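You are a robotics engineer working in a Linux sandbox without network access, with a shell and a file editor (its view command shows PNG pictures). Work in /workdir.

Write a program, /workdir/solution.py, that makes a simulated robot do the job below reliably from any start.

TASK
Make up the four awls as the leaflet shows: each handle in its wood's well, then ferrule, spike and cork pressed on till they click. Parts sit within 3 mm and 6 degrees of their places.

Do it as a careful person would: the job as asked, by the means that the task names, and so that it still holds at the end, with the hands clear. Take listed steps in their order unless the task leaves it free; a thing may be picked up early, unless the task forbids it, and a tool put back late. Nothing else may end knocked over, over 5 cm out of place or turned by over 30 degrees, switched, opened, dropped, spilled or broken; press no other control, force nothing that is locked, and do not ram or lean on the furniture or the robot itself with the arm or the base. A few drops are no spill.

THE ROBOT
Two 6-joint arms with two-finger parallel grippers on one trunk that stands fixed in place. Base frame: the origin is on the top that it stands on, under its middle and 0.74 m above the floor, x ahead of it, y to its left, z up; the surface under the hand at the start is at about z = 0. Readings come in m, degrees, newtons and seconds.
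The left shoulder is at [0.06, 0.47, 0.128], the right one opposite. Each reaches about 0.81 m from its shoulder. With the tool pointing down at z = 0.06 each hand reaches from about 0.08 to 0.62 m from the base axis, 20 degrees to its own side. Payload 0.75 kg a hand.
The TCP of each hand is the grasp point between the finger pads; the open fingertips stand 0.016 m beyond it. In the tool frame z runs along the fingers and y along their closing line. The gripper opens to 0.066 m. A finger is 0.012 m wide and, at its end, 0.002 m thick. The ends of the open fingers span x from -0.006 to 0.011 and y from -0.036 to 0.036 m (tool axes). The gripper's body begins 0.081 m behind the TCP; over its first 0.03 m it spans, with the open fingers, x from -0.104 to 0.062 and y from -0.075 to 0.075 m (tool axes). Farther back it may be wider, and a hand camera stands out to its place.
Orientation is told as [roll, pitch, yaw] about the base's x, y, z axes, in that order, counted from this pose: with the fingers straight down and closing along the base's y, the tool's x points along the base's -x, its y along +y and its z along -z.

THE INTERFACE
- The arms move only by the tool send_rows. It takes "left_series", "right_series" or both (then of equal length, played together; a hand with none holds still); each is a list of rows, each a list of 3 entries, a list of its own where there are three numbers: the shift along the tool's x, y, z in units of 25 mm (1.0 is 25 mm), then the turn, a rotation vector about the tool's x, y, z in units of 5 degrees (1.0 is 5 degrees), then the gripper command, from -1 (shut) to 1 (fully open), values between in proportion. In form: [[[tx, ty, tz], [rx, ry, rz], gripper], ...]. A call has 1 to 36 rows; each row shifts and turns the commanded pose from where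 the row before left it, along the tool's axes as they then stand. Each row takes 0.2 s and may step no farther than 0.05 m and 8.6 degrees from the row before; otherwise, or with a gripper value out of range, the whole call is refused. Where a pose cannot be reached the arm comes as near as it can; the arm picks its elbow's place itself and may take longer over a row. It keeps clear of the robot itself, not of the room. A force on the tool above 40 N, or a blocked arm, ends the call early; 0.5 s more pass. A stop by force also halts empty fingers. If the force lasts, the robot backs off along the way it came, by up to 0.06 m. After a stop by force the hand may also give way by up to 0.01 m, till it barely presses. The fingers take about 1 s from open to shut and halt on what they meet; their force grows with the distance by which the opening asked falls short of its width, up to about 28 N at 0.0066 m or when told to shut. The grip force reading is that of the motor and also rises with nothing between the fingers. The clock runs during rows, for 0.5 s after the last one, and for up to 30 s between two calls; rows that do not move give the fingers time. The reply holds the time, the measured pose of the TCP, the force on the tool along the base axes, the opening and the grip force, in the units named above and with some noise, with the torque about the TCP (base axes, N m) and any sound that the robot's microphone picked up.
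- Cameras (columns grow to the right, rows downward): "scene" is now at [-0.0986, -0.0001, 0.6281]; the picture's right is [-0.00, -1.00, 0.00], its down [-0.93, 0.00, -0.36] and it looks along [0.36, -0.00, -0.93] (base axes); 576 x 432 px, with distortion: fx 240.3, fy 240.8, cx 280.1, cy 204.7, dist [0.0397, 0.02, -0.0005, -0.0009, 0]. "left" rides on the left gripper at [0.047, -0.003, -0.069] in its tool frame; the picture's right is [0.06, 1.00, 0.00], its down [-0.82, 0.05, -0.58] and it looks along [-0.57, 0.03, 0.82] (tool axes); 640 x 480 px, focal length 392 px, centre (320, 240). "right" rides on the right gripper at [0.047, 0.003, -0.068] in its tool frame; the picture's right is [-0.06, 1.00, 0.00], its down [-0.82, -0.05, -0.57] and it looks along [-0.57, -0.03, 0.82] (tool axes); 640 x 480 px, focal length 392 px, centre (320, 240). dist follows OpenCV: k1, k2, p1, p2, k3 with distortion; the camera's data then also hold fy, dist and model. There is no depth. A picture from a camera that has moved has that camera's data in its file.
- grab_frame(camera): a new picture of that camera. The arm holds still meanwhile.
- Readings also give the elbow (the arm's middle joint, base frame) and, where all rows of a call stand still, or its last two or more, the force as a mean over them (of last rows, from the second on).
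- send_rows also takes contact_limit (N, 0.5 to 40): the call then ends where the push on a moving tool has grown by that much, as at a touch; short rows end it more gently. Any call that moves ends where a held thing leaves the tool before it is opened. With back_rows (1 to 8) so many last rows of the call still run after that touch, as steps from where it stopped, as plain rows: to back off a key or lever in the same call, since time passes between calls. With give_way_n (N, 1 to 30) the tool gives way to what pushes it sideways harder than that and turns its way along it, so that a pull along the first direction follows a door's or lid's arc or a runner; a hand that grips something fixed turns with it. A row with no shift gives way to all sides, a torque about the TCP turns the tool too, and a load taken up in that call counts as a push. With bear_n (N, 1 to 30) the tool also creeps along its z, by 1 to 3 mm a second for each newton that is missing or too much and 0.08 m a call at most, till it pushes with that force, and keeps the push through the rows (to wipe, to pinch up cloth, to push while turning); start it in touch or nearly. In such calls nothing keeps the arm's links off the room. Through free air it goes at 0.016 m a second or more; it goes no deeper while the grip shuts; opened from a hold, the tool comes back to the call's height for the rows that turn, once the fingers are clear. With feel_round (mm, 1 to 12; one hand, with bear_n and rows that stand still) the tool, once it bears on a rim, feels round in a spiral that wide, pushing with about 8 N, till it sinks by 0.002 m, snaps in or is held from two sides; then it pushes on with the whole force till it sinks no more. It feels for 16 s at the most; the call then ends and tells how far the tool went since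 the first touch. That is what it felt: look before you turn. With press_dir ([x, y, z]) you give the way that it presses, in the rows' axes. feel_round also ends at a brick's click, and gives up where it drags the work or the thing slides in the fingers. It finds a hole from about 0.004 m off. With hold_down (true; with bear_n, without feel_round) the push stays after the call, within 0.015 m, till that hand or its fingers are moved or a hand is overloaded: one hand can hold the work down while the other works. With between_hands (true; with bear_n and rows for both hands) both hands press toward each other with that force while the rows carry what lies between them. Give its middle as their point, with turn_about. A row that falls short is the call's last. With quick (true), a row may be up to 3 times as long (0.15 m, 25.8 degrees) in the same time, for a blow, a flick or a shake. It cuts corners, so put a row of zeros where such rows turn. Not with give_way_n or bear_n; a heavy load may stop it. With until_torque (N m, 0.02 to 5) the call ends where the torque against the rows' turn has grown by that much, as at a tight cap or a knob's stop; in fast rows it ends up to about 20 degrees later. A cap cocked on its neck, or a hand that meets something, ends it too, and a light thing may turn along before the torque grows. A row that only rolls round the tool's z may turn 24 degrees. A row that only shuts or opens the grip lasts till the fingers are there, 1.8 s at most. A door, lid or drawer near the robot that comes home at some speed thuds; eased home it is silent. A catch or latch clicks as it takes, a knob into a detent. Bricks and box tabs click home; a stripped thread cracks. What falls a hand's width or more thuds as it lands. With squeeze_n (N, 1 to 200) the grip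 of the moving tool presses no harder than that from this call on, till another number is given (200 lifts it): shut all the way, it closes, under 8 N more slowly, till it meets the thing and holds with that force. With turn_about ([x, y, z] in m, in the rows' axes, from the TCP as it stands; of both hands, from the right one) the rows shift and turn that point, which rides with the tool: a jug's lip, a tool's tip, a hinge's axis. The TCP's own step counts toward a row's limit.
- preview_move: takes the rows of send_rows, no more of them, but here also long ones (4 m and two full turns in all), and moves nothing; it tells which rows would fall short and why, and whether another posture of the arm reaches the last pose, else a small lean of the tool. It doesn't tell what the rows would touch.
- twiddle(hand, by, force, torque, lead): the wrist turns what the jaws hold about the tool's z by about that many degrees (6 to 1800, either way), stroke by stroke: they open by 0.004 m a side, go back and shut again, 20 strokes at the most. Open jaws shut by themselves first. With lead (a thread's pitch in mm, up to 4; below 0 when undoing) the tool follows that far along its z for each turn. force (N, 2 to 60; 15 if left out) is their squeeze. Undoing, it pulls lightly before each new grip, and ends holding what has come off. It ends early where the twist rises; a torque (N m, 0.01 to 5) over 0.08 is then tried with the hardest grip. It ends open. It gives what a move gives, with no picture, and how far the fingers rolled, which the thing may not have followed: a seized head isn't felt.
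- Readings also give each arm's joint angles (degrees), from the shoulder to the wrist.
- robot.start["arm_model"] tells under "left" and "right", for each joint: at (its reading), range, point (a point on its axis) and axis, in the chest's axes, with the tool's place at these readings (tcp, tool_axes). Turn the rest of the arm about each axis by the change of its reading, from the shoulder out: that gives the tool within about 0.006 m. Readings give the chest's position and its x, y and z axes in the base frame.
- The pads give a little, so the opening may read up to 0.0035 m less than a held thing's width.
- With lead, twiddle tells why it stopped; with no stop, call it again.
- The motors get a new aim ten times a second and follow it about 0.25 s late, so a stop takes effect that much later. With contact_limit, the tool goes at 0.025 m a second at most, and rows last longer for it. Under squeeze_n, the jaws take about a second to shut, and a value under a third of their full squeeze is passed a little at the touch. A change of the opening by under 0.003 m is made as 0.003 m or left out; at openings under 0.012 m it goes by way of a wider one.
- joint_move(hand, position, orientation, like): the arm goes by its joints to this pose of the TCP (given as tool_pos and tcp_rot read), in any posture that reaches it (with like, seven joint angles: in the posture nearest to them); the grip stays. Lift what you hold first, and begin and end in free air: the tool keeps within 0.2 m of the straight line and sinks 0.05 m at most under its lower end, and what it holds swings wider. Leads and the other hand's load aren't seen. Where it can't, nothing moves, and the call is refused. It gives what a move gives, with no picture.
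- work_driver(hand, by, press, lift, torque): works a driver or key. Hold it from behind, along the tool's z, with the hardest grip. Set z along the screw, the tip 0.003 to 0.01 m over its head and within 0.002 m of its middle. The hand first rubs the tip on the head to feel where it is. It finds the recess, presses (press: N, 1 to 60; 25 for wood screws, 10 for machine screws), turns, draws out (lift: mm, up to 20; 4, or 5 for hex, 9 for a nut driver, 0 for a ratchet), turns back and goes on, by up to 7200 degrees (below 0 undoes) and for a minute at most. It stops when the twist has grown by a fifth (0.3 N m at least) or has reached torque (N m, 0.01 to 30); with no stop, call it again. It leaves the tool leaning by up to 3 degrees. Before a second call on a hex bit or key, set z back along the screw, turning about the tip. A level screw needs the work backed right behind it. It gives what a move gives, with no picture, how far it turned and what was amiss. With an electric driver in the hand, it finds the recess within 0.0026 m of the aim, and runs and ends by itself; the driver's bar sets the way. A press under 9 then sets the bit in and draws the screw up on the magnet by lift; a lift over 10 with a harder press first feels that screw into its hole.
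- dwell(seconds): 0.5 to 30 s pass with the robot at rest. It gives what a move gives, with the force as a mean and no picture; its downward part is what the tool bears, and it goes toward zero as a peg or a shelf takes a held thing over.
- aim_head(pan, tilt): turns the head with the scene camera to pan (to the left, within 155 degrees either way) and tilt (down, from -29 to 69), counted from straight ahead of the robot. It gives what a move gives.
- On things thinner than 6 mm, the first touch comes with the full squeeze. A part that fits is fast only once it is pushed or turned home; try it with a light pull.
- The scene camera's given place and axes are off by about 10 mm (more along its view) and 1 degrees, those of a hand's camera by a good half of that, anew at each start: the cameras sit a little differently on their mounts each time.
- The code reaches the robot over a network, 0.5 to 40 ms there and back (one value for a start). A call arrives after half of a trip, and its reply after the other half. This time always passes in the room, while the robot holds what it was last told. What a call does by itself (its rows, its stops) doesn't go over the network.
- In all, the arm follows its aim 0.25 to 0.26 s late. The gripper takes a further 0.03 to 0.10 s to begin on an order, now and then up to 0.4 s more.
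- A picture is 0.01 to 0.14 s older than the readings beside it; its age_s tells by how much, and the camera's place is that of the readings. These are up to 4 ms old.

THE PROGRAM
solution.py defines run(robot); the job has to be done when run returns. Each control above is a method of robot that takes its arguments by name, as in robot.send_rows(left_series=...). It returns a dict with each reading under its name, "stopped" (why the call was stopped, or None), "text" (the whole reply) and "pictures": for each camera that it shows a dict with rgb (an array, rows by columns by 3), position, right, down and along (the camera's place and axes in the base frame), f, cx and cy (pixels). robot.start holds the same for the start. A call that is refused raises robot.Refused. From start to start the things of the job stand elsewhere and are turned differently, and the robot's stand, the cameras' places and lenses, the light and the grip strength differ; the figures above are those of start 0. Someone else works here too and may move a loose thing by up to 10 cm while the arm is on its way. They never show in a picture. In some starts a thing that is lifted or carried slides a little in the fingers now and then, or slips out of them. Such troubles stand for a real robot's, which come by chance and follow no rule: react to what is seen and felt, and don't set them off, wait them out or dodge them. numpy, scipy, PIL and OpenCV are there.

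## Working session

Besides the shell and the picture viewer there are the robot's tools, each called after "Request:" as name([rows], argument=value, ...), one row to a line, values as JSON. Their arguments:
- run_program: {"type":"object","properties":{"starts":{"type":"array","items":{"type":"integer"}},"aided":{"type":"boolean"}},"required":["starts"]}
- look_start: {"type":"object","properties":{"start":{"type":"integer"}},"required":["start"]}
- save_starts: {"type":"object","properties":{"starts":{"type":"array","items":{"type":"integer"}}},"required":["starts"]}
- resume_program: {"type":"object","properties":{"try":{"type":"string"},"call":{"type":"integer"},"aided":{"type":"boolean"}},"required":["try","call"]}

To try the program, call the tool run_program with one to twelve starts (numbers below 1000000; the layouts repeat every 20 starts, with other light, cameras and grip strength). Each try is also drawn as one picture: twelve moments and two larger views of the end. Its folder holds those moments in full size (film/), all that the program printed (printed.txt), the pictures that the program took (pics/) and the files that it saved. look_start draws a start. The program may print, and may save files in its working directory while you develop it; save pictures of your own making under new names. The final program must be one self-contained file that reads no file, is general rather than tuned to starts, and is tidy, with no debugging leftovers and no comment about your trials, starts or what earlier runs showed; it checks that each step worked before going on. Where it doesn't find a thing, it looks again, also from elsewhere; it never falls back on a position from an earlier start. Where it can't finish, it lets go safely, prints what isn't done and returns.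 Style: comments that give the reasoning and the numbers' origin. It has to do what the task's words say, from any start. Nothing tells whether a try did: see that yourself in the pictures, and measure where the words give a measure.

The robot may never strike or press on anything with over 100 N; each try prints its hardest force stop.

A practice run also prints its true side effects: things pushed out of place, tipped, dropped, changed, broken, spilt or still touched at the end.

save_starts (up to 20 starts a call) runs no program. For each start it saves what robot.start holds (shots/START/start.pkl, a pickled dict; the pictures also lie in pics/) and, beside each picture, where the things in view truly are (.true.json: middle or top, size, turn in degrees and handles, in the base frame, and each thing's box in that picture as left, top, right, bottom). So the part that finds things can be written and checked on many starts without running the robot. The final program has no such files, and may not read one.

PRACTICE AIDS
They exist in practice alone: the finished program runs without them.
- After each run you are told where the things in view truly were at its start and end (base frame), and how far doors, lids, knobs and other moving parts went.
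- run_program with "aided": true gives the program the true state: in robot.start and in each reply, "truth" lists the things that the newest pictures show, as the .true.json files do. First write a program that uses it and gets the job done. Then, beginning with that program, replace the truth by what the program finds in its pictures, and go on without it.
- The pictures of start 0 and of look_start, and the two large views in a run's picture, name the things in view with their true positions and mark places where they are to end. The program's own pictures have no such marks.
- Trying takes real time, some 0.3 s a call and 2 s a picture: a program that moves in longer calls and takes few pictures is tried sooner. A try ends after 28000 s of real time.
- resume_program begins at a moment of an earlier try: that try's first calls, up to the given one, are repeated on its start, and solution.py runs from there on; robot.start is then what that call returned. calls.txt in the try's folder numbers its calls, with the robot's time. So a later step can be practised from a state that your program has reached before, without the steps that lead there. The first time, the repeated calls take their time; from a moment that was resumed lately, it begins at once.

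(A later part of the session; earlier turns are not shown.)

```bash
cd /workdir && cat src/d_arm.py src/e_room.py
```

```text
# ---------------------------------------------------------------- calibration and arm motion

class Calibration:
    """A Kalman filter for what the readings get wrong. Per arm it holds an offset for each joint and
    a small twist of the tool, and then the place and turn of the rack, which is screwed down and so
    serves as the target in every picture that shows it."""

    # The hand is said to be 2 to 6 degrees off; most of that is in the wrist.
    ARM_DOUBT = np.r_[np.radians([1.2, 0.5, 0.6, 3, 2.5, 2.5]), [0.5 * MM] * 3, [0.35 * DEG] * 3]
    RACK_DOUBT = np.r_[0.02, 0.02, 0.001, 2 * DEG]
    # What constant offsets leave unexplained in a single posture.
    POSTURE_DOUBT = np.r_[[0.4 * MM] * 3, [0.12 * DEG] * 3]

    def __init__(self):
        self.x = np.r_[np.zeros(26), RACK_HEIGHT, 0]
        self.P = np.diag(np.r_[self.ARM_DOUBT, self.ARM_DOUBT, self.RACK_DOUBT] ** 2)
        self.rack = Body(RACK, np.eye(4))

    def place_rack(self, T):
        self.x[[24, 25, 27]] = *T[:2, 3], azimuth_of(T[:3, 0])
        self.rack.T = pose(self.x[24:27], about(Z, self.x[27]))

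    def update(self, arm, picture, blockers):
        """Fits the rack in a hand's picture and learns from it. Tells whether the rack was seen."""
        rack, hand = self.rack.T, arm.hand.T
        arm_to_rack = carry(rack[:3, 3] - hand[:3, 3])
        H = np.zeros((6, 28))
        H[:3, 24:27], H[5, 27] = np.eye(3), 1
        H[:, arm.slot] = -arm_to_rack @ np.c_[arm.chain.jacobian(arm.q + arm.errors[:6], hand[:3, 3]), np.kron(np.eye(2), hand[:3, :3])]
        S = H @ self.P @ H.T + arm_to_rack @ np.diag(self.POSTURE_DOUBT ** 2) @ arm_to_rack.T
        seen, reaches = Body(RACK, rack), (7, 5, 3, 2, 2)
        if np.sqrt(S.diagonal()[:3].max()) > 2 * MM:
            ray = unit(rack[:3, 3] - picture.eye)
            guesses = [nudged(rack, np.r_[ray * depth * MM, 0, 0, yaw * DEG]) for depth in (-15, 0, 15) for yaw in (-4, 0, 4)]
            seen.T, reaches = picture.search(seen, blockers, 70, guesses, blur=4)[1], (14, 10) + reaches
        [quality], C = fit([(picture, seen)], [(seen, rack, np.linalg.inv(S))], blockers, reaches)
        miss = twist_to(rack, seen.T)
        if quality.share < 0.75 or quality.count < 60:
            return False
        K = self.P @ H.T @ np.linalg.inv(S)
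        self.x += K @ miss
        self.P -= K @ (S - C) @ K.T
        self.rack.T = pose(self.x[24:27], about(Z, self.x[27]))
        # What remains belongs to this posture: the hand takes it up until it next travels.
        arm.correct(self.rack.T @ inverse(seen.T) @ hand)
        return True


class Arm:
    """One arm. Angles (q) are as the motors read them; poses are where the hand truly is."""

    # The wrist keeps 22 degrees from its singularity. Beyond 74 degrees toward the other shoulder
    # the upper arm meets the trunk, and with the elbow bent by less than 26 the height is unsteady.
    LOW, HIGH = np.radians([[-74, -50, 26, -165, 22, -165], [100, 70, 145, 165, 120, 165]])
    # How far the command leads each joint while that turns up or down (friction and weight). These
    # are first guesses; every free move measures them anew.
    LEAD = np.radians([[0.15, -0.2, 0.1, 0.15, 0.15, 0.15], [-0.15, -2.0, -0.85, -0.15, -0.2, -0.15]])
    STIFFNESS = np.array([43, 265, 227, 78, 37, 10.4])  # of the joints, N m per radian
    WIDEST = 0.066

    def __init__(self, robot, side, calibration):
        self.robot, self.side, self.calibration = robot, side, calibration
        self.outward = 1 if side == "left" else -1
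        self.slot = slice(0, 12) if side == "left" else slice(12, 24)
        self.chain = Chain(robot.start["arm_model"][side], np.array(robot.start["chest position"]))
        self.hand, self.local, self.held = Body(None, np.eye(4)), np.eye(4), None
        self.lead, self.grip, self.in_step, self.clicks = self.LEAD.copy(), 1.0, False, 0
        self.take(robot.start)
        self.aim, self.sent = self.chain.forward(self.q), self.q
        self.mount = inverse(self.aim) @ camera_pose(robot.start["pictures"][side])
        self.camera = Body(None, self.mount, self.hand)

    # ---- where it is

    @property
    def errors(self):
        return self.calibration.x[self.slot]

    @property
    def tool(self):
        return pose(self.errors[6:9], turn(self.errors[9:])) @ self.local

    def pose_at(self, q):
        return self.chain.forward(q + self.errors[:6]) @ self.tool

    def solve(self, T):
        return self.chain.solve(T @ inverse(self.tool)) - self.errors[:6]

    def spare(self, q):
        """How far the angles are inside their limits; below zero, they are outside."""
        q = q * [self.outward, 1, 1, 1, 1, 1]
        return np.minimum(q - self.LOW, self.HIGH - q)

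    def correct(self, T):
        """Takes T as the hand's true pose in this posture; None goes back to the calibration."""
        self.local = np.eye(4)
        if T is not None:
            self.local = inverse(self.pose_at(self.q)) @ T
        self.hand.T = self.pose_at(self.q)

    def take(self, reply):
        R = Rotation.from_euler("xyz", reply[self.side + "_tcp_rot"], degrees=True).as_matrix() @ attitude(0, 0)
        self.q = self.chain.solve(pose(reply[self.side + "_tool_pos"], R))
        self.opening = reply[self.side + "_opening"]
        self.clicks += "snap" in str(reply.get("heard"))
        self.hand.T, self.hand.shape = self.pose_at(self.q), finger_shape(self.opening)

    def picture(self):
        shot = self.robot.grab_frame(camera=self.side)["pictures"][self.side]
        self.q = self.chain.solve(camera_pose(shot) @ inverse(self.mount))  # the joints creep between calls
        self.hand.T = self.pose_at(self.q)
        return Picture(shot, self.camera)

    def find_fingers(self, picture):
        """Shifts the camera on its mount until the fingers are where the picture shows them."""
        fingers = Body(self.hand.shape, self.hand.T)
        self.camera.T = self.mount
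        ray = unit(fingers.T[:3, 3] - picture.eye)
        seen = picture.search(fingers, [], 110, [shifted(fingers.T, ray * k * MM) for k in range(-30, 31, 2)], blur=3)[1]
        self.camera.world = self.hand.T @ inverse(seen) @ self.camera.world
        [quality], _ = fit([(picture, self.hand)], [(self.camera, self.hand.T @ self.mount, spread(6, 0.4))], [], (8, 5, 3, 2, 2))
        return quality.share > 0.8

    # ---- how it moves

    def send(self, commands, **options):
        """One row for each set of commanded angles. A stop or a row that falls short is a setback."""
        for first in range(0, len(commands), 36):
            rows, aim = [], self.aim
            for T in self.chain.forward(np.array(commands[first:first + 36])):
                step = (twist_to(aim, T).reshape(2, 3) @ aim[:3, :3] / [[0.025], [5 * DEG]]).round(7)
                rows.append([*step.tolist(), self.grip])
                aim = T
            reply = self.robot.send_rows(**{self.side + "_series": rows}, **options)
            self.take(reply)
            if reply["stopped"] or "out of reach" in reply["text"]:
                self.aim, self.sent, self.in_step = self.chain.forward(self.q), self.q, False
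                raise Setback(reply["stopped"] or "a pose was out of reach")
            self.aim = aim
        self.sent = commands[-1]

    def leverage(self, q):
        """The shoulder's load, and its friction with it, grows as the arm reaches out."""
        scale = np.ones(6)
        scale[1] = (length((self.chain.frames(q)[2] - self.chain.shoulder)[:2]) + 0.1) / 0.5
        return scale

    def follow(self, path, free=True, fine=False):
        """Goes through these angles. Each joint is led by its friction while it moves. At the end the
        command returns to the middle of the friction's band, where the joint does not creep on."""
        begin, commands, way = self.q, [], np.zeros(6)
        for before, q in zip([begin, *path], path):
            way = np.where(np.abs(q - before) > 0.004 * DEG, np.sign(q - before), way)
            commands.append(q + self.leverage(q) * (self.lead.mean(0) + way * (self.lead[0] - self.lead[1]) / 2))
        edge, rest = commands[-1], path[-1] + self.leverage(path[-1]) * self.lead.mean(0)
        commands = np.array(commands + [edge, edge, rest])
        if fine:  # the robot ignores steps of about a millimetre, unless the tool also turns a little
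            commands[-3::-2, 5] -= 1 * DEG
        self.send(commands)
        moved = np.flatnonzero((self.q - begin) * way > 0.3 * DEG) if free else []
        for j in moved:
            row = int(way[j] < 0)
            self.lead[row, j] += 0.6 * ((edge - self.q)[j] / self.leverage(self.q)[j] - self.lead[row, j])

    def swing(self, corners):
        """Straight lines in joint space, in rows of at most 30 mm and 6 degrees, halting at each corner."""
        path = []
        for a, b in zip([self.q, *corners], corners):
            T = self.chain.forward(np.linspace(a, b, 21))
            steps = np.array([length(twist_to(A, B).reshape(2, 3)) for A, B in zip(T, T[1:])])
            rows = int(20 * (steps / [0.03, 6 * DEG]).max()) + 2
            path += [*np.linspace(a, b, rows + 1)[1:], b]
        self.follow(path[:-1])

    def slide(self, goal, free=True, step=0.008):
        """A straight line to a pose, or by a shift."""
        begin = self.hand.T
        twist = np.r_[goal, 0, 0, 0] if np.ndim(goal) == 1 else twist_to(begin, goal)
        rows = int(max(length(twist[:3]) / step, length(twist[3:]) / (4 * DEG))) + 2
        path = self.solve(np.array([nudged(begin, twist * k / rows) for k in range(1, rows + 1)]))
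        if self.spare(path[-1]).min() < min(-8 * DEG, self.spare(self.q).min() - 2 * DEG):
            raise Setback("a pose was beyond the joints' limits")
        self.follow(path, free, fine=True)

    def nudge(self, point, shift, joints, free=True):
        """Shifts a point that rides with the hand by a few joints only; friction holds the others."""
        J = self.chain.jacobian(self.q + self.errors[:6], point)[:3]
        step = np.zeros(6)
        step[joints] = np.linalg.lstsq(J[:, joints], shift, rcond=None)[0]
        self.follow(self.q + step * np.linspace(0, 1, 3 + int(length(shift) / 0.003))[1:, None], free, fine=True)

    def press(self, point, force, depth):
        """Pushes down with a point that rides with the hand, 3 N more at each step, until there is a click,
        the force is reached or the hand has sunk by depth. Sideways drift is steered against."""
        begin, clicks, hold, grip = self.sent, self.clicks, self.hand.T, apply(inverse(self.hand.T), point)
        rock = np.r_[np.zeros(5), 1.5 * DEG]  # makes the robot take small steps, as in follow
        self.sent = self.q + self.leverage(self.q) * np.where(self.chain.jacobian(self.q, point)[2] < 0, *self.lead)
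        self.sent[[0, 3, 5]] = begin[[0, 3, 5]]
        for _ in range(round(force / 3)):
            now = apply(self.hand.T, grip)
            J = self.chain.jacobian(self.q + self.errors[:6], now)
            drift = (point - now) * [1, 1, 0]
            drift = np.r_[unit(drift) * max(0, length(drift) - 0.4 * MM), 0.5 * twist_to(self.hand.T, hold)[3:]]
            step = J[:3].T @ (-3 * UP) / self.STIFFNESS + 0.7 * np.linalg.solve(J, drift)
            self.send([self.sent + step / 2 + rock, self.sent + step, self.sent + step + rock, self.sent + step])
            note('press', 3 * (_ + 1), (apply(self.hand.T, grip) - point) / MM, self.robot.last[self.side + '_force'], self.opening, self.clicks > clicks)  #D
            if self.clicks > clicks or point[2] - apply(self.hand.T, grip)[2] > depth:
                break
        self.send(np.linspace(self.sent, self.q + self.leverage(self.q) * self.lead.mean(0), 5)[1:])
        return self.clicks > clicks

    def set_opening(self, width, wait=True):
        self.grip = float(np.clip(2 * width / self.WIDEST - 1, -1, 1))
        if wait:
            self.send([self.sent] * 3)

    def get_in_step(self):
        """Rows count from the commanded pose, which is not told; a joint move sets it to a known one."""
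        self.sent = self.q + self.leverage(self.q) * self.lead.mean(0)
        self.aim = self.chain.forward(self.sent)
        angles = Rotation.from_matrix(self.aim[:3, :3] @ attitude(0, 0)).as_euler("xyz", degrees=True)
        self.take(self.robot.joint_move(hand=self.side, position=self.aim[:3, 3].tolist(), orientation=angles.tolist()))
        self.in_step = True


# ---------------------------------------------------------------- obstacles and paths

def edge_points(corners, pairs, spacing):
    return np.vstack([segment(corners[a], corners[b], int(length(corners[a] - corners[b]) / spacing) + 2, 0, 1)[0]
                      for a, b in pairs])


BOX_EDGES = [(a, a + bit) for bit in (1, 2, 4) for a in range(8) if not a & bit]
# The gripper's body as the robot's description gives it, taken 70 mm deep.
PALM = Convex(box_corners((-0.104, -0.075, -0.151), (0.062, 0.075, -0.081)))
PALM_POINTS = np.unique(edge_points(PALM.corners, BOX_EDGES, 0.035).round(5), axis=0)
# A finger as a wedge from its tip to the body; y counts from the pad.
FINGER = Convex(np.array([[x, y, z] for xs, ys, z in (((-3, 9), (0, 2), 16.4), ((-38, 28), (0, 44), -81))
                          for x in xs for y in ys]) * MM)
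FINGER_POINTS = np.unique(edge_points(FINGER.corners, [(0, 4), (1, 5), (2, 6), (3, 7)], 0.012).round(5), axis=0)


class Room:
    """Everything that an arm can run into: solids (bodies made of convex pieces) and balls."""

    def __init__(self, arms, fixtures, parts):
        self.arms, self.fixtures, self.parts = arms, fixtures, parts

    @property
    def solids(self):
        return self.fixtures + [part for part in self.parts if not len(part.kind.balls)]

    @staticmethod
    def links(arm, q):
        """Balls along the forearm, at the wrist and round the camera: centres and radii."""
        _, elbow, wrist = arm.chain.frames(q + arm.errors[:6])
        centres = [elbow + (wrist - elbow) * k for k in np.linspace(0, 1, 7)]
        centres += [apply(arm.pose_at(q), p) for p in ([0, 0, -0.16], [0.056, 0, -0.082])]
        return np.stack(centres, -2), np.r_[np.full(8, 0.055), 0.022]

    def robot_balls(self, arm, other_arm=True):
        """The head's mast, the arms' bases and the other arm, as (x, y, z, radius)."""
        balls = [[0, 0, 0.015, 0.055]] + [[-0.13 * z, 0, z, 0.048] for z in np.arange(0.05, 0.6, 0.04)]
        for other in self.arms:
            balls += [[*other.chain.shoulder[:2], z, radius] for z, radius in ((-0.03, 0.115), (0.05, 0.075), (0.12, 0.08))]
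            if other is not arm and other_arm:
                balls += [*np.column_stack(self.links(other, other.q)), [*apply(other.hand.T, [-0.02, 0, -0.08]), 0.14]]
        return np.array(balls)

    def outer_points(self, arm, T, opening, load):
        """Balls on the fingers, the palm (which counts as 5 mm larger) and the load: centres and radii."""
        fingers = np.vstack([(FINGER_POINTS + [0, opening / 2, 0]) * [1, side, 1] for side in (1, -1)])
        own = np.vstack([np.c_[fingers, np.zeros(len(fingers))], np.c_[PALM_POINTS, np.full(len(PALM_POINTS), 5 * MM)], load])
        return apply(T, own[:, :3]), own[:, 3]

    def clearance(self, arm, q, opening, skip=(), landing=False):
        """The least distance between the arm, at each of these angles, and anything but skip. A landing is
        planned ahead: the other arm will have made way, and fingers and load may near the table."""
        T = arm.pose_at(q)
        balls = np.vstack([self.robot_balls(arm, not landing)]
                          + [part.balls(part.world) for part in self.parts if part not in skip and part is not arm.held])
        load = arm.held.balls(arm.held.T) if arm.held and not landing else np.zeros((0, 4))
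        own, links = self.outer_points(arm, T, opening, load), self.links(arm, q)
        points, radii = np.concatenate([own[0], links[0]], 1), np.r_[own[1], links[1]]
        gaps = [(points[..., 2] - radii)[:, 2 * len(FINGER_POINTS) if landing else 0:]]
        for body in self.solids:
            if body not in skip:
                local = apply(inverse(body.world), points)
                gaps += [solid.distance(local) - radii for solid in body.shape.solids]
        rounded = slice(len(own[1]) - len(load), None)
        between = length(points[:, rounded, None] - balls[:, :3]) - radii[rounded, None] - balls[:, 3]
        local = apply(inverse(T), balls[:, :3])
        local[..., 1] = np.abs(local[..., 1])
        gaps += [between.min(1), PALM.distance(local) - balls[:, 3] - 5 * MM,
                 FINGER.distance(local - [0, opening / 2, 0]) - balls[:, 3]]
        return np.min([gap.min(1) for gap in gaps], axis=0)

    def route(self, arm, goal):
        """Corners of a path to the goal angles. Swinging the shoulder back lifts the hand nearly straight
        up and is possible in any posture, so paths rise that way, cross over and come down again."""
        def raised(q, angle):
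            return q - np.array([0, min(angle * DEG, q[1] - arm.LOW[1]), 0, 0, 0, 0])

        def tightness(corners):
            """By how much the path falls short of 25 mm clearance, and of a height at which it passes over
            any loose thing (0.1 m at most) that has not been seen; near its ends, less will do."""
            q = np.vstack([np.linspace(a, b, int(np.abs(b - a).max() / (1.5 * DEG)) + 2) for a, b in zip(corners, corners[1:])])
            T, gap = arm.pose_at(q), self.clearance(arm, q, arm.opening)
            points, radii = self.outer_points(arm, T, arm.opening, arm.held.balls(arm.held.T) if arm.held else np.zeros((0, 4)))
            height, tcp = (points[..., 2] - radii).min(1), T[:, :3, 3]
            wanted = np.min([gap[end] + 0.15 * length(tcp - tcp[end]) for end in (0, -1)], axis=0)
            lofty = np.min([height[end] + length((tcp - tcp[end])[:, :2]) for end in (0, -1)], axis=0)
            return max((np.minimum(wanted, 0.025) - gap).max(), (np.minimum(lofty, 0.11) - height).max() / 2)

        rises = sorted(((a, b) for a in (0, 6, 13, 22, 34) for b in (0, 6, 13, 22, 34)), key=sum)
        routes = [[raised(arm.q, a), raised(goal, b)] for a, b in rises]
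        drawn_in = [np.r_[q[0], np.radians([-25, 110]), (arm.q[3:] + goal[3:]) / 2] for q in (arm.q, goal)]
        routes += [[raised(arm.q, a), *drawn_in, raised(goal, b)] for a, b in rises if a and b]
        best = None
        for corners in routes:
            corners = [arm.q] + [b for a, b in zip([arm.q, *corners], [*corners, goal]) if np.abs(b - a).max() > 1e-6]
            short = tightness(corners) if len(corners) > 1 else 0
            if best is None or short < best[0] - 1 * MM:
                best = short, corners[1:]
            if short < 2 * MM:
                break
        if best[0] > 12 * MM:
            raise Setback("there was no free path")
        return best[1]

    def travel(self, arm, goal):
        """Takes the hand to a pose by a free path, after the other arm has made way."""
        for other in self.arms:
            if other is not arm and np.abs(other.q - self.home(other)).max() > 8 * DEG:
                self.park(other)
        arm.correct(None)
        arm.swing(self.route(arm, arm.solve(goal)) or [arm.q])

    @staticmethod
    def home(arm):
        """Drawn in before its own shoulder, clear of the other arm's work and of the head's view."""
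        return arm.chain.solve(pose(arm.chain.shoulder + [0.2, 0, 0.14], attitude(0, 0)))

    def park(self, arm):
        arm.correct(None)
        arm.swing(self.route(arm, self.home(arm)) or [arm.q])
        if not arm.in_step:
            arm.get_in_step()
```

```bash
cd /workdir && ls runs/024_start6/pics/ runs/024_start6
```

```text
runs/024_start6:
calls.txt
film
film.png
pics
printed.txt
solution.py

runs/024_start6/pics/:
102_scene.json
102_scene.png
104_scene.json
104_scene.png
106_scene.json
106_scene.png
```

```bash
cd /workdir && cat src/f_find.py
```

```text
# ---------------------------------------------------------------- finding things

class Kind:
    """What a sort of thing is like. Measures are given in mm along its axis, from its foot.

    colour: the middle and half the range of what Backdrop measures on it. areas: the least and the
    most that it covers in a view (square mm). balls: (station, radius) of balls that cover it.
    lying: the height of its foot's middle and the slope of its axis (degrees) when on its side.
    station, width: where it is gripped, and the opening that is read there. entry, home: the height
    over the handle's foot at which its foot meets the awl (or the well), and at which it is seated."""

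    def __init__(self, name, shape, colour, areas, balls=(), lying=None, station=0, width=0, entry=0, home=0):
        self.name, self.shape, self.colour, self.areas, self.lying = name, shape, np.array(colour), areas, lying
        self.balls = np.array([[0, 0, s, r] for s, r in balls]).reshape(-1, 4) * MM
        self.station, self.width, self.entry, self.home = np.array([station, width, entry, home]) * MM
        self.middle = np.vstack(shape.pieces).mean(0)
        self.opening = self.width + 0.014  # on the way to it and from it

    def on_side(self, place, azimuth):
        """Lying on the table with its middle over a place and its top toward the azimuth."""
        R = about(Z, azimuth) @ about(Y, (90 - self.lying[1]) * DEG)
        return pose([*(place - R @ self.middle)[:2], self.lying[0] * MM], R)

    def rests(self, picture, pixel):
        """The ways in which it can rest on the table with its middle at a pixel: first those in
        which it is laid out, then those in which it may end after a fall."""
        place = picture.on_level(pixel, self.middle[2]) * [1, 1, 0]
        if self is HOLDER:
            return [[pose(place, about(Z, a)) for a in np.radians(np.arange(-90, 90, 8))]]
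        azimuths = np.radians(np.arange(0, 360 if self is HANDLES else 180, 4 if self is SPIKES else 18))
        lying = [self.on_side(picture.on_level(pixel, self.lying[0] * MM), a) for a in azimuths]
        return [lying] if self is SPIKES else [lying, [pose(place)]] if self is CORKS else [[pose(place)], lying]


HANDLES = Kind("handle", HANDLE, [(0, 0.5, 0), (0.8, 0.4, 0.5)], (500, 9000),
               [(12, 18.5), (28, 18.5), (44, 14.5), (60, 13), (74, 9)], (17, -4), 74, 11.5, 24, 0)
FERRULES = Kind("ferrule", FERRULE, [(-0.15, 0.33, -0.4), (0.37, 0.08, 0.24)], (50, 900), [(7, 10.5)], (8.4, 0), 9, 15.8, 80, 66)
SPIKES = Kind("spike", SPIKE, [(0, 0.2, 0), (1, 0.2, 0.2)], (100, 900), [(s, 4) for s in range(2, 92, 8)], (2.5, 0), 40, 3.7, 80, 56)
CORKS = Kind("cork", CORK, [(0.54, 0.34, -0.24), (0.26, 0.08, 0.08)], (120, 1300), [(6, 10.5), (18, 10)], (8.7, -2), 16, 14.6, 148, 133)
HOLDER = Kind("spike block", BLOCK, [(0.55, 0.38, -0.28), (0.3, 0.12, 0.12)], (4500, 20000))
WOODS = {"BLACKWOOD": (-0.7, 0.21, -0.02), "BOXWOOD": (0.54, 0.37, -0.57), "PADAUK": (0.25, 0.9, -0.2), "PURPLEHEART": (-0.22, 0.63, 0.37)}
TABLE_LO, TABLE_HI = np.array([-0.1, -0.5]), np.array([0.68, 0.56])  # the part of the table that the arms reach


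class Part(Body):
    """A thing of the job. Its parent is the hand that holds it, or the block or handle that it sits in."""

    def __init__(self, kind, T, parent=None):
        super().__init__(kind.shape, T, parent)
        self.kind, self.wood, self.seated, self.clicked = kind, None, False, False
        self.range = 0  # how far off the camera was that placed it

    @property
    def middle(self):
        return apply(self.world, self.kind.middle)

    @property
    def upright(self):
        return self.world[2, 2] > np.cos(20 * DEG)

    def balls(self, T):
        return np.c_[apply(T, self.kind.balls[:, :3]), self.kind.balls[:, 3]]

    def attach(self, parent):
        T, self.parent = self.world, parent
        self.world = T

    def settle(self):
        """Puts it exactly on the table, standing or lying."""
        if self.upright:
            self.T = pose(self.middle * [1, 1, 0], about(Z, azimuth_of(self.T[:3, 0])))
        else:
            self.T = self.kind.on_side(self.middle, azimuth_of(self.T[:3, 2]))

    def fit_on_table(self, picture, blockers):
        """Lays its outline on the picture's edges; lying, it is tried both ways round."""
        guesses, results = [self.T], []
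        if not self.upright and self.kind in (CORKS, SPIKES):
            guesses.append(self.kind.on_side(self.middle, azimuth_of(-self.T[:3, 2])))
        for self.T in guesses:
            doubt = spread([4, 4, 0.6], [0.5, 0.5, 10])
            if not self.upright:
                doubt = spread([4, 4, 0.6], [5, 5 if self.kind is HANDLES else 1.5, 12], about(Z, azimuth_of(self.T[:3, 2])))
            scale = picture.f * MM / length(self.middle - picture.eye)  # pixels per mm
            reaches = (10,) * (self.kind is HOLDER) + (max(4, 2 * scale), 3, 2, 2)
            results.append((fit([(picture, self)], [(self, self.T, doubt)], blockers, reaches)[0][0], self.T))
        quality, self.T = max(results, key=lambda result: result[0].closeness)
        self.settle()
        return quality


class Backdrop:
    """Sorts a picture's pixels into bare table, known bodies, and what stands out from the table."""

    def __init__(self, picture, bodies, balls):
        self.picture = picture
        grid = np.stack(np.meshgrid(*[np.arange(1.5, n, 4) for n in picture.size]), -1)
        spots = picture.on_level(grid.reshape(-1, 2), 0)
        rays = unit(picture.rays(grid.reshape(-1, 2)))
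        free = (rays[:, 2] < -0.35) & ((spots[:, :2] > TABLE_LO) & (spots[:, :2] < TABLE_HI)).all(1)
        for *centre, radius in balls:
            free &= length(np.cross(rays, centre - picture.eye)) > radius
        for body in bodies:
            free[free] = ~body.hides(picture.eye, spots[free])
        free = cv2.erode(free.reshape(grid.shape[:2]).astype(np.uint8), np.ones((3, 3), np.uint8))
        self.free = cv2.resize(free, tuple(picture.size), interpolation=cv2.INTER_NEAREST)
        # Brightness of red, and red and blue against green, as logarithms: shadows leave the last two alone.
        shade = np.log(cv2.GaussianBlur(picture.rgb, (0, 0), 0.8) + 10)
        colour = shade[..., [0, 0, 2]] - shade[..., 1:2] * np.float32([0, 1, 1])
        self.colour = colour - (np.median(colour[self.free > 0][::7], 0) if self.free.any() else 0)
        dark = np.clip(-self.colour[..., 0] - 0.4, 0, 0.3) / 4  # blackwood has little colour
        self.thing = np.clip((length(self.colour[..., 1:]) + dark - 0.06) / 0.14, 0, 1).astype(np.float32)

    def window(self, shape, T, margin):
        pixels, depth = self.picture.project(apply(T, np.vstack(shape.pieces)))
        corner = np.floor(pixels.min(0)).astype(int) - margin
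        return corner, np.ceil(pixels.max(0)).astype(int) + margin - corner

    def crop(self, image, corner, size):
        return cv2.warpAffine(image, np.c_[np.eye(2), -corner], tuple(size), flags=cv2.INTER_NEAREST)

    def match(self, shape, T, reach):
        """Slides the silhouette over the picture. The score is how much it covers of things, less how
        much there is of them in a rim around it. Returns the best score and the pose for it."""
        corner, size = self.window(shape, T, 6)
        inside = self.picture.silhouette(shape, T, corner, size)
        rim = cv2.dilate(inside, np.ones((11, 11), np.uint8)) - cv2.dilate(inside, np.ones((3, 3), np.uint8))
        free = self.crop(self.free, corner - reach, size + 2 * reach).astype(np.float32)
        thing = self.crop(self.thing, corner - reach, size + 2 * reach) * free
        (inner, seen), (outer, rim_seen) = [[cv2.matchTemplate(image, mask.astype(np.float32), cv2.TM_CCORR) / mask.sum()
                                             for image in (thing, free)] for mask in (inside, rim)]
        score = inner / np.maximum(seen, 0.75) - outer / np.maximum(rim_seen, 0.3) - 0.1 * (1 - seen)
        _, best, _, at = cv2.minMaxLoc(score)
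        middle = apply(T, np.vstack(shape.pieces).mean(0))
        return best, shifted(T, self.picture.on_level(self.picture.project(middle)[0] + at - reach, middle[2]) - middle)

    def within(self, body):
        """The share of the body that is in view, how much of that stands out, and its colour."""
        corner, size = self.window(body.shape, body.world, 2)
        if size.max() > 2000:
            return 0, 0, np.zeros(3)
        inside = self.picture.silhouette(body.shape, body.world, corner, size) > 0
        seen = inside & (self.crop(self.free, corner, size) > 0)
        if not seen.any():
            return 0, 0, np.zeros(3)
        return seen.sum() / inside.sum(), self.crop(self.thing, corner, size)[seen].mean(), np.median(self.crop(self.colour, corner, size)[seen], 0)

    def explain(self, body):
        mask = self.picture.silhouette(body.shape, body.world, np.zeros(2), self.picture.size)
        self.free[cv2.dilate(mask, np.ones((5, 5), np.uint8)) > 0] = 0

    def blobs(self):
        """Middles, half sizes (pixels) and areas (square mm, across the line of sight) of what stands out."""
        mask = cv2.morphologyEx(((self.thing > 0.7) & (self.free > 0)).astype(np.uint8), cv2.MORPH_OPEN, np.ones((3, 3), np.uint8))
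        _, _, stats, middles = cv2.connectedComponentsWithStats(mask)
        for box, middle in zip(stats[1:], middles[1:]):
            place = self.picture.on_level(middle, 0.01)
            area = box[4] * (self.picture.project(place)[1] / self.picture.f / MM) ** 2
            if area > 50 and self.in_range(place if area < 1000 else self.picture.on_level(middle, 0.035), self.picture.eye):
                yield middle, box[2:4] // 2, area

    @staticmethod
    def in_range(places, eye):
        """Small parts are told apart up to 0.45 m away, and looking down by 35 degrees or more."""
        return length(places - eye) < min(0.45, eye[2] / np.sin(35 * DEG))

    def recognise(self, kind, guesses, reach, blockers, keen):
        """Tries these poses for a thing. Returns a merit and the thing, if silhouette, colour and edges
        agree. The mat's own pale flecks score up to 0.7 as small parts."""
        score, T = max((self.match(kind.shape, T, reach) for T in guesses), key=lambda result: result[0])
        part = Part(kind, T)
        seen, _, colour = self.within(part)
        small = kind in (FERRULES, CORKS)
        if score < (0.68 if small else 0.55) or seen < (0.65 if keen else 0.9 if small else 0.8):
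            return 0, None
        if (np.abs(colour - kind.colour[0]) > 1.8 * kind.colour[1]).any():
            return 0, None
        quality = part.fit_on_table(self.picture, blockers)
        if kind is HANDLES:  # light changes the brightness more than the hue
            misfit, part.wood = min((length((colour - WOODS[wood]) * [0.5, 1, 1]), wood) for wood in WOODS)
            if misfit > 0.3:
                return 0, None
        part.range = length(part.middle - self.picture.eye)
        part.dbg = (score, seen, colour, quality)  #D
        return (score + quality.closeness, part) if quality.share > 0.6 and score + quality.share > 1.45 else (0, None)

    def discover(self, kinds, blockers, keen):
        """The things that explain the blobs. The largest go first, since they may touch smaller ones.
        A keen look also allows for things that have fallen over or are partly hidden."""
        found, tried = [], []
        while len(tried) < 30:
            fresh = [blob for blob in self.blobs() if all(length(blob[0] - other) > 2 for other in tried)]
            if not fresh:
                break
            pixel, half, area = max(fresh, key=lambda blob: blob[2])
            tried.append(pixel)
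            best, thing = 0, None
            for kind in kinds:
                if kind.areas[0] < area < kind.areas[1] and (thing is None or thing.kind is CORKS):
                    for fallen, guesses in enumerate(kind.rests(self.picture, pixel)):
                        if not fallen or (keen and best < 1.6):
                            merit, part = self.recognise(kind, guesses, 4 + half // 2, blockers + found, keen)
                            if merit - 0.25 * fallen > max(best, 1.1):
                                best, thing = merit - 0.25 * fallen, part
            if thing:
                found.append(thing)
                self.explain(thing)
        return found


def lettering(word, size):
    ink = cv2.putText(np.zeros((120, 900), np.uint8), word, (10, 90), cv2.FONT_HERSHEY_SIMPLEX, 3, 255, 12)
    x, y, width, height = cv2.boundingRect(ink)
    return cv2.resize(ink[y:y + height, x:x + width].astype(np.float32), size, interpolation=cv2.INTER_AREA)


def read_labels(picture, rack, blockers):
    """For each well, how like each wood's name its label is; zeros where the label is not in clear view."""
    likeness = np.zeros((4, 4))
    x, y = np.meshgrid(*[np.arange(half - 0.8 * MM, 0.8 * MM - half, -0.25 * MM) for half in LABEL_HALF], indexing="ij")
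    for k, well in enumerate(WELLS):
        points = apply(rack.T, well + np.c_[x.ravel() + LABEL_AT[0], y.ravel(), 0 * x.ravel()])
        pixels, depth = picture.project(points)
        if picture.inside(pixels).all() and depth.max() < 0.36 and not any(b.hides(picture.eye, points[::7]).any() for b in blockers):
            grey = picture.sample(pixels.reshape(*x.shape, 2)).mean(2)
            ink = np.clip(1 - grey / np.percentile(grey, 85), 0, 1)
            columns, rows = (np.flatnonzero(inked >= 0.4 * inked.max()) for inked in (ink.max(0), ink.mean(1)))
            ink = cv2.GaussianBlur(ink[rows[0]:rows[-1] + 1, columns[0]:columns[-1] + 1], (0, 0), 1)
            for j, word in enumerate(WOODS):
                model = cv2.GaussianBlur(lettering(word, ink.shape[::-1]), (0, 0), 2)
                likeness[k, j] = cv2.matchTemplate(ink, model, cv2.TM_CCOEFF_NORMED)[0, 0]
    return likeness


def find_rack(picture):
    """The rack and the leaflet behind it, roughly, from the head's picture: the rack is the bar of pale
    wood that best fills a box of its size. Returns None if there is none."""
    cell = 2 * MM
    x, y = np.meshgrid(np.arange(0.6, 0.05, -cell), np.arange(0.45, -0.45, -cell), indexing="ij")
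    shade = np.log(picture.sample(picture.project(np.stack([x, y, 0 * x + RACK_HEIGHT], -1))[0]) + 8)
    red, green, _ = np.moveaxis(shade - np.median(shade, (0, 1)), -1, 0)
    wood = np.clip((red - green) / 0.4, 0, 1) * np.clip(red / 0.6, 0, 1)
    down, across = (np.mgrid[:185, :185] - 92) * cell
    results = []
    for yaw in np.radians(np.arange(-20, 21, 2)):
        beyond = np.maximum(np.abs(across * np.cos(yaw) - down * np.sin(yaw)) - 0.145, np.abs(across * np.sin(yaw) + down * np.cos(yaw)) - 0.04)
        inside, rim = beyond < 0, (beyond >= 0) & (beyond < 0.02)
        _, score, _, (u, v) = cv2.minMaxLoc(cv2.filter2D(wood, -1, inside / inside.sum() - rim / rim.sum()))
        results.append((score, pose([x[v, u], y[v, u], RACK_HEIGHT], about(Z, yaw))))
    score, T = max(results, key=lambda result: result[0])
    rack = Body(RACK, T)
    rack.T = picture.search(rack, [], 10, [T @ pose([0.012, 0, 0], about(Z, a * DEG)) for a in (-2, 0, 2)], blur=1.2)[1]
    leaflet = Body(LEAFLET, pose([0.16, 0, -RACK_HEIGHT]), rack)
    sure, leaflet.world = picture.search(leaflet, [], 50, [leaflet.world @ pose(R=about(Z, a * DEG)) for a in range(-8, 9, 2)], blur=2)
    for body in (rack, leaflet):
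        level = body.world.copy()
        level[2, 3] = RACK_HEIGHT if body is rack else 0
        fit([(picture, body)], [(body, level, spread([20, 20, 0.1], [0.1, 0.1, 3]))], [], (6, 4, 3, 2, 2) if body is leaflet else (3, 2, 2))
    return (rack.T, leaflet.T) if score > 0.3 and sure > 0.5 else None
```

```bash
cd /workdir && cat src/g_bench.py src/h_plan.py
```

```text
# ---------------------------------------------------------------- what is on the table

def grid(*axes):
    return np.stack(np.meshgrid(*axes, indexing="ij"), -1).reshape(-1, len(axes))


class Bench:
    """What is known of the table, and the looking that keeps it up to date."""

    def __init__(self, robot):
        self.robot, self.calibration, self.parts = robot, Calibration(), []
        self.arms = [Arm(robot, side, self.calibration) for side in ("left", "right")]
        self.rack = self.calibration.rack
        self.leaflet = Body(LEAFLET, np.eye(4), self.rack)
        self.room = Room(self.arms, [], self.parts)
        self.woods = []  # as the wells' labels name them
        self.last_place = {}  # for each kind, where one was last missed
        self.spike_dropped = False

    def of_kind(self, kind):
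        return [part for part in self.parts if part.kind is kind]

    def riders(self, body):
        """The parts that are this body or ride on it."""
        return [part for part in self.parts if part.rides_on(body)]

    def blockers(self, arm):
        return [arm.hand] + self.room.fixtures + self.parts

    def socket(self, well):
        """The pose of a handle that stands in a well."""
        return self.rack.T @ pose(WELLS[well] - UP * HANDLES.entry)

    def forget(self, part):
        self.last_place[part.kind] = part.middle
        note('forget', part.kind.name, part.middle / MM)  #D
        for rider in self.riders(part):
            self.parts.remove(rider)

    # ---- getting to know the robot and the rack

    def prepare(self):
        for arm in self.arms:  # straight back toward the shoulder is safe whatever stands ahead
            arm.slide(arm.chain.shoulder + 0.24 * heading(arm.q[0]) + 0.15 * UP - arm.hand.T[:3, 3], free=False, step=0.03)
            arm.get_in_step()
            self.room.park(arm)
        for pan, tilt in ((0, 60), (0, 68), (15, 55), (-15, 55), (0, 45)):
            self.robot.aim_head(pan=pan, tilt=tilt)
            shot = self.robot.grab_frame(camera="scene")["pictures"]["scene"]
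            found = find_rack(Picture(shot, Body(None, camera_pose(shot))))
            if found:
                break
        else:
            raise Setback("the rack and the leaflet were not found")
        self.calibration.place_rack(found[0])
        self.leaflet.T = found[1]
        self.room.fixtures += [self.rack, self.leaflet]
        likeness = sum(self.calibrate(arm) for arm in self.arms)
        orders = sorted((likeness[range(4), order].sum(), order) for order in permutations(range(4)))
        if orders[-1][0] - orders[-2][0] < 0.5:
            raise Setback("the labels could not be read")
        self.woods = [list(WOODS)[k] for k in orders[-1][1]]
        note('woods', self.woods, 'rack', self.calibration.x[24:] * [1e3, 1e3, 1e3, 57.3], 'leaflet', self.leaflet.T[:3, 3] / MM)  #D

    def calibrate(self, arm):
        """Finds the fingers in the hand's camera, then views the rack from postures as unlike each other
        as can be. Returns what the labels look like in those views."""
        for azimuth, lean in ((0, 0), (-30, -20), (-60, 0), (20, -20)):
            self.room.travel(arm, pose(arm.chain.shoulder + [0.2, 0, 0.14], attitude(arm.outward * azimuth * DEG, lean * DEG)))
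            if arm.find_fingers(arm.picture()):
                break
        else:
            raise Setback("the fingers were not found in the hand's picture")
        azimuth, lean, distance, along = grid(np.arange(-110, 31, 14), np.arange(-30, 41, 10), (0.22, 0.26, 0.3, 0.34), (0, 0.05, 0.1)).T
        R = attitude(arm.outward * azimuth * DEG, lean * DEG)
        sight = R @ unit(arm.camera.T[:3, 2] - 0.25 * arm.camera.T[:3, 1])  # passes clear of the fingertips
        target = apply(self.rack.T, np.outer(arm.outward * along, [0, 1, 0]) - [0.01, 0, 0])
        T = pose(target - sight * distance[:, None] - R @ arm.camera.T[:3, 3], R)
        q = arm.solve(T)
        usable = (arm.spare(q).min(1) > 3 * DEG) & (T[:, 2, 3] > 0.16) & (sight[:, 2] < -0.5)
        usable[usable] = self.room.clearance(arm, q[usable], arm.WIDEST, landing=True) > 0.05
        novelty, likeness, seen = np.minimum(1, 1.2 - np.abs(lean) / 60), np.zeros((4, 4)), 0
        for _ in range(14):
            k = np.where(usable, novelty - 3 * distance - along, -np.inf).argmax()
            novelty = np.minimum(novelty if seen else 1, length(q - q[k]))
            usable[k] = False
            self.room.travel(arm, T[k])
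            picture = arm.picture()
            before = arm.hand.T  #D
            if self.calibration.update(arm, picture, [arm.hand]):
                likeness += read_labels(picture, self.rack, [arm.hand])
                seen += 1
            note('cal', arm.side, seen, azimuth[k], lean[k], distance[k], twist_to(before, arm.hand.T) * TW)  #D
            if seen == 7:
                break
        if seen < 3:
            raise Setback("the rack was not found in the hand's pictures")
        return likeness

    # ---- looking

    def look(self, arm):
        """A picture from where the hand is. If it shows the rack, that corrects the hand's pose."""
        picture = arm.picture()
        before = arm.hand.T  #D
        ok = self.calibration.update(arm, picture, self.blockers(arm))
        note('look', arm.side, ok, twist_to(before, arm.hand.T) * TW)  #D
        return picture

    def refit(self, body, picture, arm, expected, doubt, reaches=(6, 4, 3, 2, 2), least=25):
        """Fits a body together with the parts that ride on it. A poor fit leaves the body where it was.
        Returns the share of its outline that was found, or None if too little of it is in view."""
        kept = body.T
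        views = [(picture, part) for part in [body] + [part for part in self.parts if part.parent is body]]
        quality, _ = fit(views, [(body, expected, doubt)], self.blockers(arm), reaches)
        share = quality[0].share if quality[0].count >= least * quality[0].share > 0 else None
        if share is None or share < 0.55:
            body.T = kept
        return share

    def notice(self, arm, picture, keen):
        """Brings the loose things up to date with a picture. Returns those that it shows."""
        self.refit(self.leaflet, picture, arm, self.leaflet.world, spread([3, 4, 0.01], [0.01, 0.01, 0.5]), (12, 6, 3, 2), 40)
        loose = [part for part in self.parts if part.parent is None]
        shown = []
        for block in self.of_kind(HOLDER):
            share = self.see_block(arm, picture, block)
            if share is not None and share > 0.7:
                shown.append(block)
        known = [arm.hand] + self.room.fixtures + [part for part in self.parts if part.parent or part in shown]
        backdrop = Backdrop(picture, known, self.room.robot_balls(arm))
        for part in loose:
            seen, stands_out, _ = backdrop.within(part)
            if seen > 0.5 and stands_out < 0.25 and backdrop.in_range(part.middle, picture.eye):
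                self.forget(part)
        kinds = (HOLDER, HANDLES, CORKS, FERRULES) + (SPIKES,) * self.spike_dropped
        return shown + [self.enter(part) for part in backdrop.discover(kinds, known, keen)]

    def enter(self, new):
        """Adds a thing that was seen, or takes it for a known one. A nearer view counts for more."""
        for old in [part for part in self.parts if part.parent is None]:
            apart = length(old.middle - new.middle)
            same = old.kind is new.kind and (old.kind is HOLDER or (old.wood == new.wood and (old.wood or apart < 0.014)))
            if same or (apart < 0.014 and new.range > old.range):
                if same and (new.range < old.range + 0.08 or apart > 0.014):
                    if new.kind is HOLDER and old.T[:3, 0] @ new.T[:3, 0] < 0:
                        new.T = new.T @ pose(R=about(Z, np.pi))
                    old.T, old.range = new.T, new.range
                return old
            if apart < 0.014:
                self.forget(old)
        self.parts.append(new)
        note('new', new.kind.name, new.wood, new.middle / MM, new.upright, np.r_[new.dbg[0], new.dbg[1], new.dbg[3]])  #D
        if new.kind is HOLDER:  # whether a hole holds a spike shows when the fingers shut on it
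            self.parts += [Part(SPIKES, pose(hole), new) for hole in BLOCK_HOLES]
        return new

    def see_block(self, arm, picture, block):
        scale = picture.f * MM / length(block.middle - picture.eye)
        share = self.refit(block, picture, arm, block.T, spread([3, 3, 0.5], [0.2, 0.2, 2]), (max(6, 4 * scale), 6, 4, 3, 2, 2), 20)
        block.settle()
        return share

    def see_awl(self, arm, picture, handle):
        """A handle has about a millimetre of play in its well."""
        socket = self.socket(self.woods.index(handle.wood))
        return self.refit(handle, picture, arm, pose(socket[:3, 3], rotation_onto(handle.world[:3, 2], UP) @ handle.world[:3, :3]),
                          spread([0.8, 0.8, 0.3], [1, 1, 5]), (8, 5, 3, 2, 2))

    def see_held(self, arm, picture):
        """Fits the part between the fingers. It can only shift between the pads and turn about their
        closing line; if it is not where it was, it is sought further down and turned."""
        part, axes = arm.held, arm.hand.T[:3, :3]
        pad = apply(arm.hand.T, PAD)
        before = part.world  #D

        def refit(shift, tilt):
            return self.refit(part, picture, arm, part.world, spread([shift, 0.4, shift], [0.6, tilt, 0.6], axes, pad - part.world[:3, 3]))

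        kept, share = part.T, refit(0.8, 1.5)
        if share is not None and share < 0.7:
            first, part.T = part.T, kept
            guesses = [pose(pad - UP * sunk * MM, turn(axes[:, 1] * angle * DEG)) @ pose(-pad) @ part.world
                       for sunk in range(-3, 13, 3) for angle in range(-24, 25, 4)]
            part.world = picture.search(part, self.blockers(arm), 12, guesses, blur=2)[1]
            again = refit(2, 4) or 0
            note('held searched', share, again)  #D
            if again < share + 0.1:
                part.T = first
            share = max(share, again)
        note('held', share, twist_to(before, part.world) * TW)  #D
        return share

    def search(self, enough, near=None):
        """Takes one view after another, each showing most of what has been seen least, until enough()."""
        cells = np.pad(grid(np.arange(-0.05, 0.63, 0.03), np.arange(-0.47, 0.53, 0.03)), ((0, 0), (0, 1)), constant_values=0.008)
        weights = np.exp(-(length(cells - self.rack.T[:3, 3]) / 0.45) ** 2)
        if near is not None:
            weights = 0.05 * weights + np.exp(-(length((cells - near)[:, :2]) / 0.12) ** 2)
        views = [view for arm in self.arms for view in self.views(arm, cells)]
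        shows = np.array([seen for _, _, seen in views], float)
        for count in range(45):
            if enough():
                return True
            effort = np.array([np.abs(arm.solve(T) - arm.q).max() for arm, T, _ in views])
            k = (shows @ weights / (2.5 + effort)).argmax()
            arm, T, seen = views[k]
            weights[seen] *= 0.04
            shows[k] = 0
            arm.set_opening(arm.WIDEST, wait=False)
            self.room.travel(arm, T)
            self.notice(arm, self.look(arm), keen=near is not None or count >= 10)
        return enough()

    def views(self, arm, cells):
        """Poses from which a hand can look down on the table, and the cells that each shows."""
        radius, bearing, swing, lean = grid((0.2, 0.3, 0.4, 0.5), np.arange(-72, 20, 15), np.arange(-120, 121, 40), (-25, 0)).T
        bearing = arm.outward * bearing * DEG
        T = pose(arm.chain.shoulder * [1, 1, 0] + radius[:, None] * heading(bearing) + 0.22 * UP, attitude(bearing + swing * DEG, lean * DEG))
        T = T[arm.spare(arm.solve(T)).min(1) > 0]
        T = T[self.room.clearance(arm, arm.solve(T), arm.WIDEST, landing=True) > 0.04]
        fingers, bases = finger_shape(0.05), self.room.robot_balls(arm, False)
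        for hand in T:
            camera = hand @ arm.camera.T
            local = apply(inverse(camera), cells)
            seen = (np.abs(local[:, :2]) < local[:, 2:] * [0.72, 0.52]).all(1) & Backdrop.in_range(cells, camera[:3, 3])
            seen &= (length(cells[:, None] - bases[:, :3]) > bases[:, 3]).all(1)
            for body in [Body(fingers, hand)] + self.room.solids:
                seen[seen] = ~body.hides(camera[:3, 3], cells[seen])
            yield arm, hand, seen


# ---------------------------------------------------------------- planning grips

# The point of the pads that meets a part's axis: 4 mm from the tips, which then clear the table
# when they take a lying cork. The tips' own corners follow.
PAD = np.array([3, 0, 12]) * MM
TIP_CORNERS = np.array([[-2, 0, 16.4], [8, 0, 16.4]]) * MM
SLANTS = np.radians(np.arange(-100, 101, 5))  # of the fingers against a part's axis
HOVER = 5 * MM  # a part is lined up this far above where it enters
RELAY = 3.5  # the cost of setting a part down and taking it again

# A place for a part: its pose there, what it then sits in, how far it is lowered into that, and
# whether it is to stay.
Stop = namedtuple("Stop", "pose parent depth final")


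def holds(station, slants=SLANTS, point=PAD):
    """Tool poses, in a part's frame, that put a point of the tool on its axis."""
    R = attitude(0, slants)
    return pose(station * UP - (R @ np.asarray(point)[..., None])[..., 0], R)


def way_back(T):
    """The empty hand comes and goes midway between straight up and the camera's line of sight, so
    that the place stays in view."""
    return unit(UP + T[..., :3, :3] @ [0.57, 0, -0.82])


def way_in(T):
    """From where a held part comes to hover over its place; it stays short of the next awl."""
    return 0.045 * UP + 0.025 * unit(T[..., :3, :3] @ [0.57, 0, -0.82]) * [1, 1, 0]


class Planner:
    """Chooses arm, grip and way for a part. Most parts go straight to their awl. Where no arm reaches
    both places, or a lying part points the wrong way, it is set down in between and taken again."""

    def __init__(self, bench):
        self.bench, self.room, self.arms = bench, bench.room, bench.arms

    def rate(self, arm, kind, stop, hold, opening, skip):
        """For each hold: the cost of the best tool pose that gives it at the stop, and that pose."""
        upright = stop.pose[2, 2] > 0.9
        spins = np.radians(np.arange(0, 360, 10) if upright else [0, 180])
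        T = stop.pose @ pose(R=about(Z, spins)) @ hold[:, None]
        T[..., 2, 3] += np.maximum(0, 0.8 * MM - apply(T, TIP_CORNERS)[..., 2].min(-1))
        lean = np.arctan2(-T[..., 2, 0], -T[..., 2, 2])
        rise = (stop.depth + HOVER) * UP
        way = np.stack([T] + [shifted(T, d) for d in (0.03 * way_back(T), 0.09 * way_back(T), rise, rise + way_in(T))])
        q = arm.solve(way)
        spare = arm.spare(q).min(0)
        usable = (spare.min(-1) > 0) & (np.ptp(q, axis=0).max(-1) < 45 * DEG) & (lean > -62 * DEG) & (lean < 66 * DEG)
        cost = 1.5 * (np.maximum(0, 1 - spare / (12 * DEG)) ** 2).sum(-1) + 0.2 * (q[0, ..., 5] / 2) ** 2
        cost += (lean / ((35 if stop.parent else 55) * DEG)) ** 2
        cost[~usable] = np.inf
        if usable.any():
            gap = self.room.clearance(arm, q[:, usable].reshape(-1, 6), opening, skip, landing=True).reshape(len(way), -1).min(0)
            cost[usable] += np.where(gap > 1 * MM, 3 * np.maximum(0, 1 - gap / 0.016) ** 2, np.inf)
            eyes = apply(way[1:3, usable].reshape(-1, 4, 4), arm.camera.T[:3, 3])
            target = apply(stop.pose, kind.middle if stop.parent is None else UP * max(stop.depth + 2 * MM, kind.middle[2]))
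            for body in self.room.fixtures + self.bench.parts:
                if body not in skip and length(body.world[:3, 3] - target) < 0.25:
                    cost[usable] += body.hides(target, eyes).reshape(2, -1).sum(0)
        best = cost.argmin(1)
        return cost.min(1), T[np.arange(len(hold)), best]

    def rate_stop(self, arm, part, stop, hold=None):
        kind = part.kind
        skip = [part] + (self.bench.riders(stop.parent) if getattr(stop.parent, "kind", None) is HANDLES else [])
        return self.rate(arm, kind, stop, holds(kind.station) if hold is None else hold, kind.opening, skip)

    def resting(self, part):
        """The stop at which a part is now."""
        return Stop(part.world, part.parent, part.kind.entry - part.kind.home if part.parent else 0, False)

    def relays(self, part, goals):
        """Where a part may be set down on its way: a spike in another handle, the others on free table."""
        kind = part.kind
        if kind is SPIKES:
            taken = [spike.parent for spike in self.bench.of_kind(SPIKES)] + [goal.parent for goal in goals]
            return [Stop(handle.world @ pose(UP * kind.home), handle, kind.entry - kind.home, False)
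                    for handle in self.bench.of_kind(HANDLES) if handle.seated and handle not in taken]
        spots = np.pad(grid(np.arange(0.1, 0.46, 0.025), np.arange(-0.35, 0.36, 0.025)), ((0, 0), (0, 1)))
        balls = np.vstack([self.room.robot_balls(None, False)] + [other.balls(other.world) for other in self.bench.parts if other is not part])
        free = (length(spots[:, None, :2] - balls[:, :2]) - balls[:, 3]).min(1)
        for body in self.room.solids:
            free = np.minimum(free, body.shape.solids[0].distance(apply(inverse(body.world), spots + 0.015 * UP)))
        stops = []
        for wish in ([0.18, 0, 0], [0.18, 0, 0], [0.22, 0, 0], [0.22, 0.1, 0], [0.22, -0.1, 0], [0.27, 0.25, 0], [0.27, -0.25, 0]):
            k = (length(spots - wish) + 4 * np.maximum(0, 0.06 - free) + 9 * (free < 0.03)).argmin()
            if free[k] >= 0.03:
                stops.append(Stop(pose(spots[k]), None, 0, False))
                if kind is CORKS:
                    stops += [Stop(kind.on_side(spots[k], a), None, 0, False) for a in np.radians(np.arange(0, 360, 30))]
                free = np.minimum(free, length(spots - spots[k]) - 0.01)
        return stops

    def onward(self, part, goals, relays):
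        """The cost that remains once the part is at each stop, and once it is in each hold of each arm."""
        costs = np.array([[self.rate_stop(arm, part, stop)[0] for arm in self.arms] for stop in goals + relays])
        remains = np.r_[np.zeros(len(goals)), np.full(len(relays), np.inf)]
        for _ in range(3):
            in_hand = (costs + remains[:, None, None]).min(0)
            remains[len(goals):] = RELAY + (costs[len(goals):] + in_hand).min((1, 2), initial=np.inf)
        return remains, in_hand

    def choose_grip(self, tasks, shun):
        """tasks: groups of like parts, with their goals. Returns the cheapest: part, goals, arm and tool
        pose. shun tells what to add for a part, an arm and tool poses, since such a grip has failed."""
        best, rated = (np.inf,), {}
        for relayed in (False, True):
            for parts, goals in tasks:
                if not relayed or best[0] > RELAY + 1:
                    _, in_hand = self.onward(parts[0], goals, self.relays(parts[0], goals) if relayed else [])
                    for part in parts:
                        for arm, rest in zip(self.arms, in_hand):
                            if not relayed:
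                                rated[part, arm] = self.rate_stop(arm, part, self.resting(part))
                            cost, T = rated[part, arm]
                            total = cost + rest + shun(part, arm, T)
                            if total.min() < best[0]:
                                best = total.min(), part, goals, arm, T[total.argmin()]
                                note_best = (relayed, SLANTS[total.argmin()] / DEG, cost[total.argmin()])  #D
        if len(best) == 1:
            raise Setback("no grip was within reach")
        note('plan', best[1].kind.name, best[1].middle / MM, best[3].side, '%.2f' % best[0], np.array(note_best))  #D
        return best[1:]

    def choose_stop(self, arm, goals):
        """Where the held part goes next, and the tool's pose there."""
        part = arm.held
        hold = inverse(part.T)
        hold = pose(R=about(Z, np.pi / 2 - azimuth_of(hold[:3, 1]))) @ hold
        options = [(*self.rate_stop(arm, part, stop, hold[None]), stop) for stop in goals]
        if min([cost[0] for cost, _, _ in options], default=np.inf) > RELAY + 0.5:
            relays = self.relays(part, goals)
            remains = self.onward(part, goals, relays)[0][len(goals):] if goals else np.zeros(len(relays))
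            for stop, rest in zip(relays, remains):
                cost, T = self.rate_stop(arm, part, stop, hold[None])
                options.append((cost + min(rest, 50), T, stop))
        cost, T, stop = min(options, key=lambda option: option[0][0], default=([np.inf], None, None))
        if cost[0] == np.inf:
            raise Setback("there was no place within reach for the " + part.kind.name)
        note('stop', stop.final, stop.pose[:3, 3] / MM, stop.pose[:3, 2], '%.2f' % cost[0], 'q', arm.solve(T[0]) / DEG)  #D
        return stop, T[0]
```

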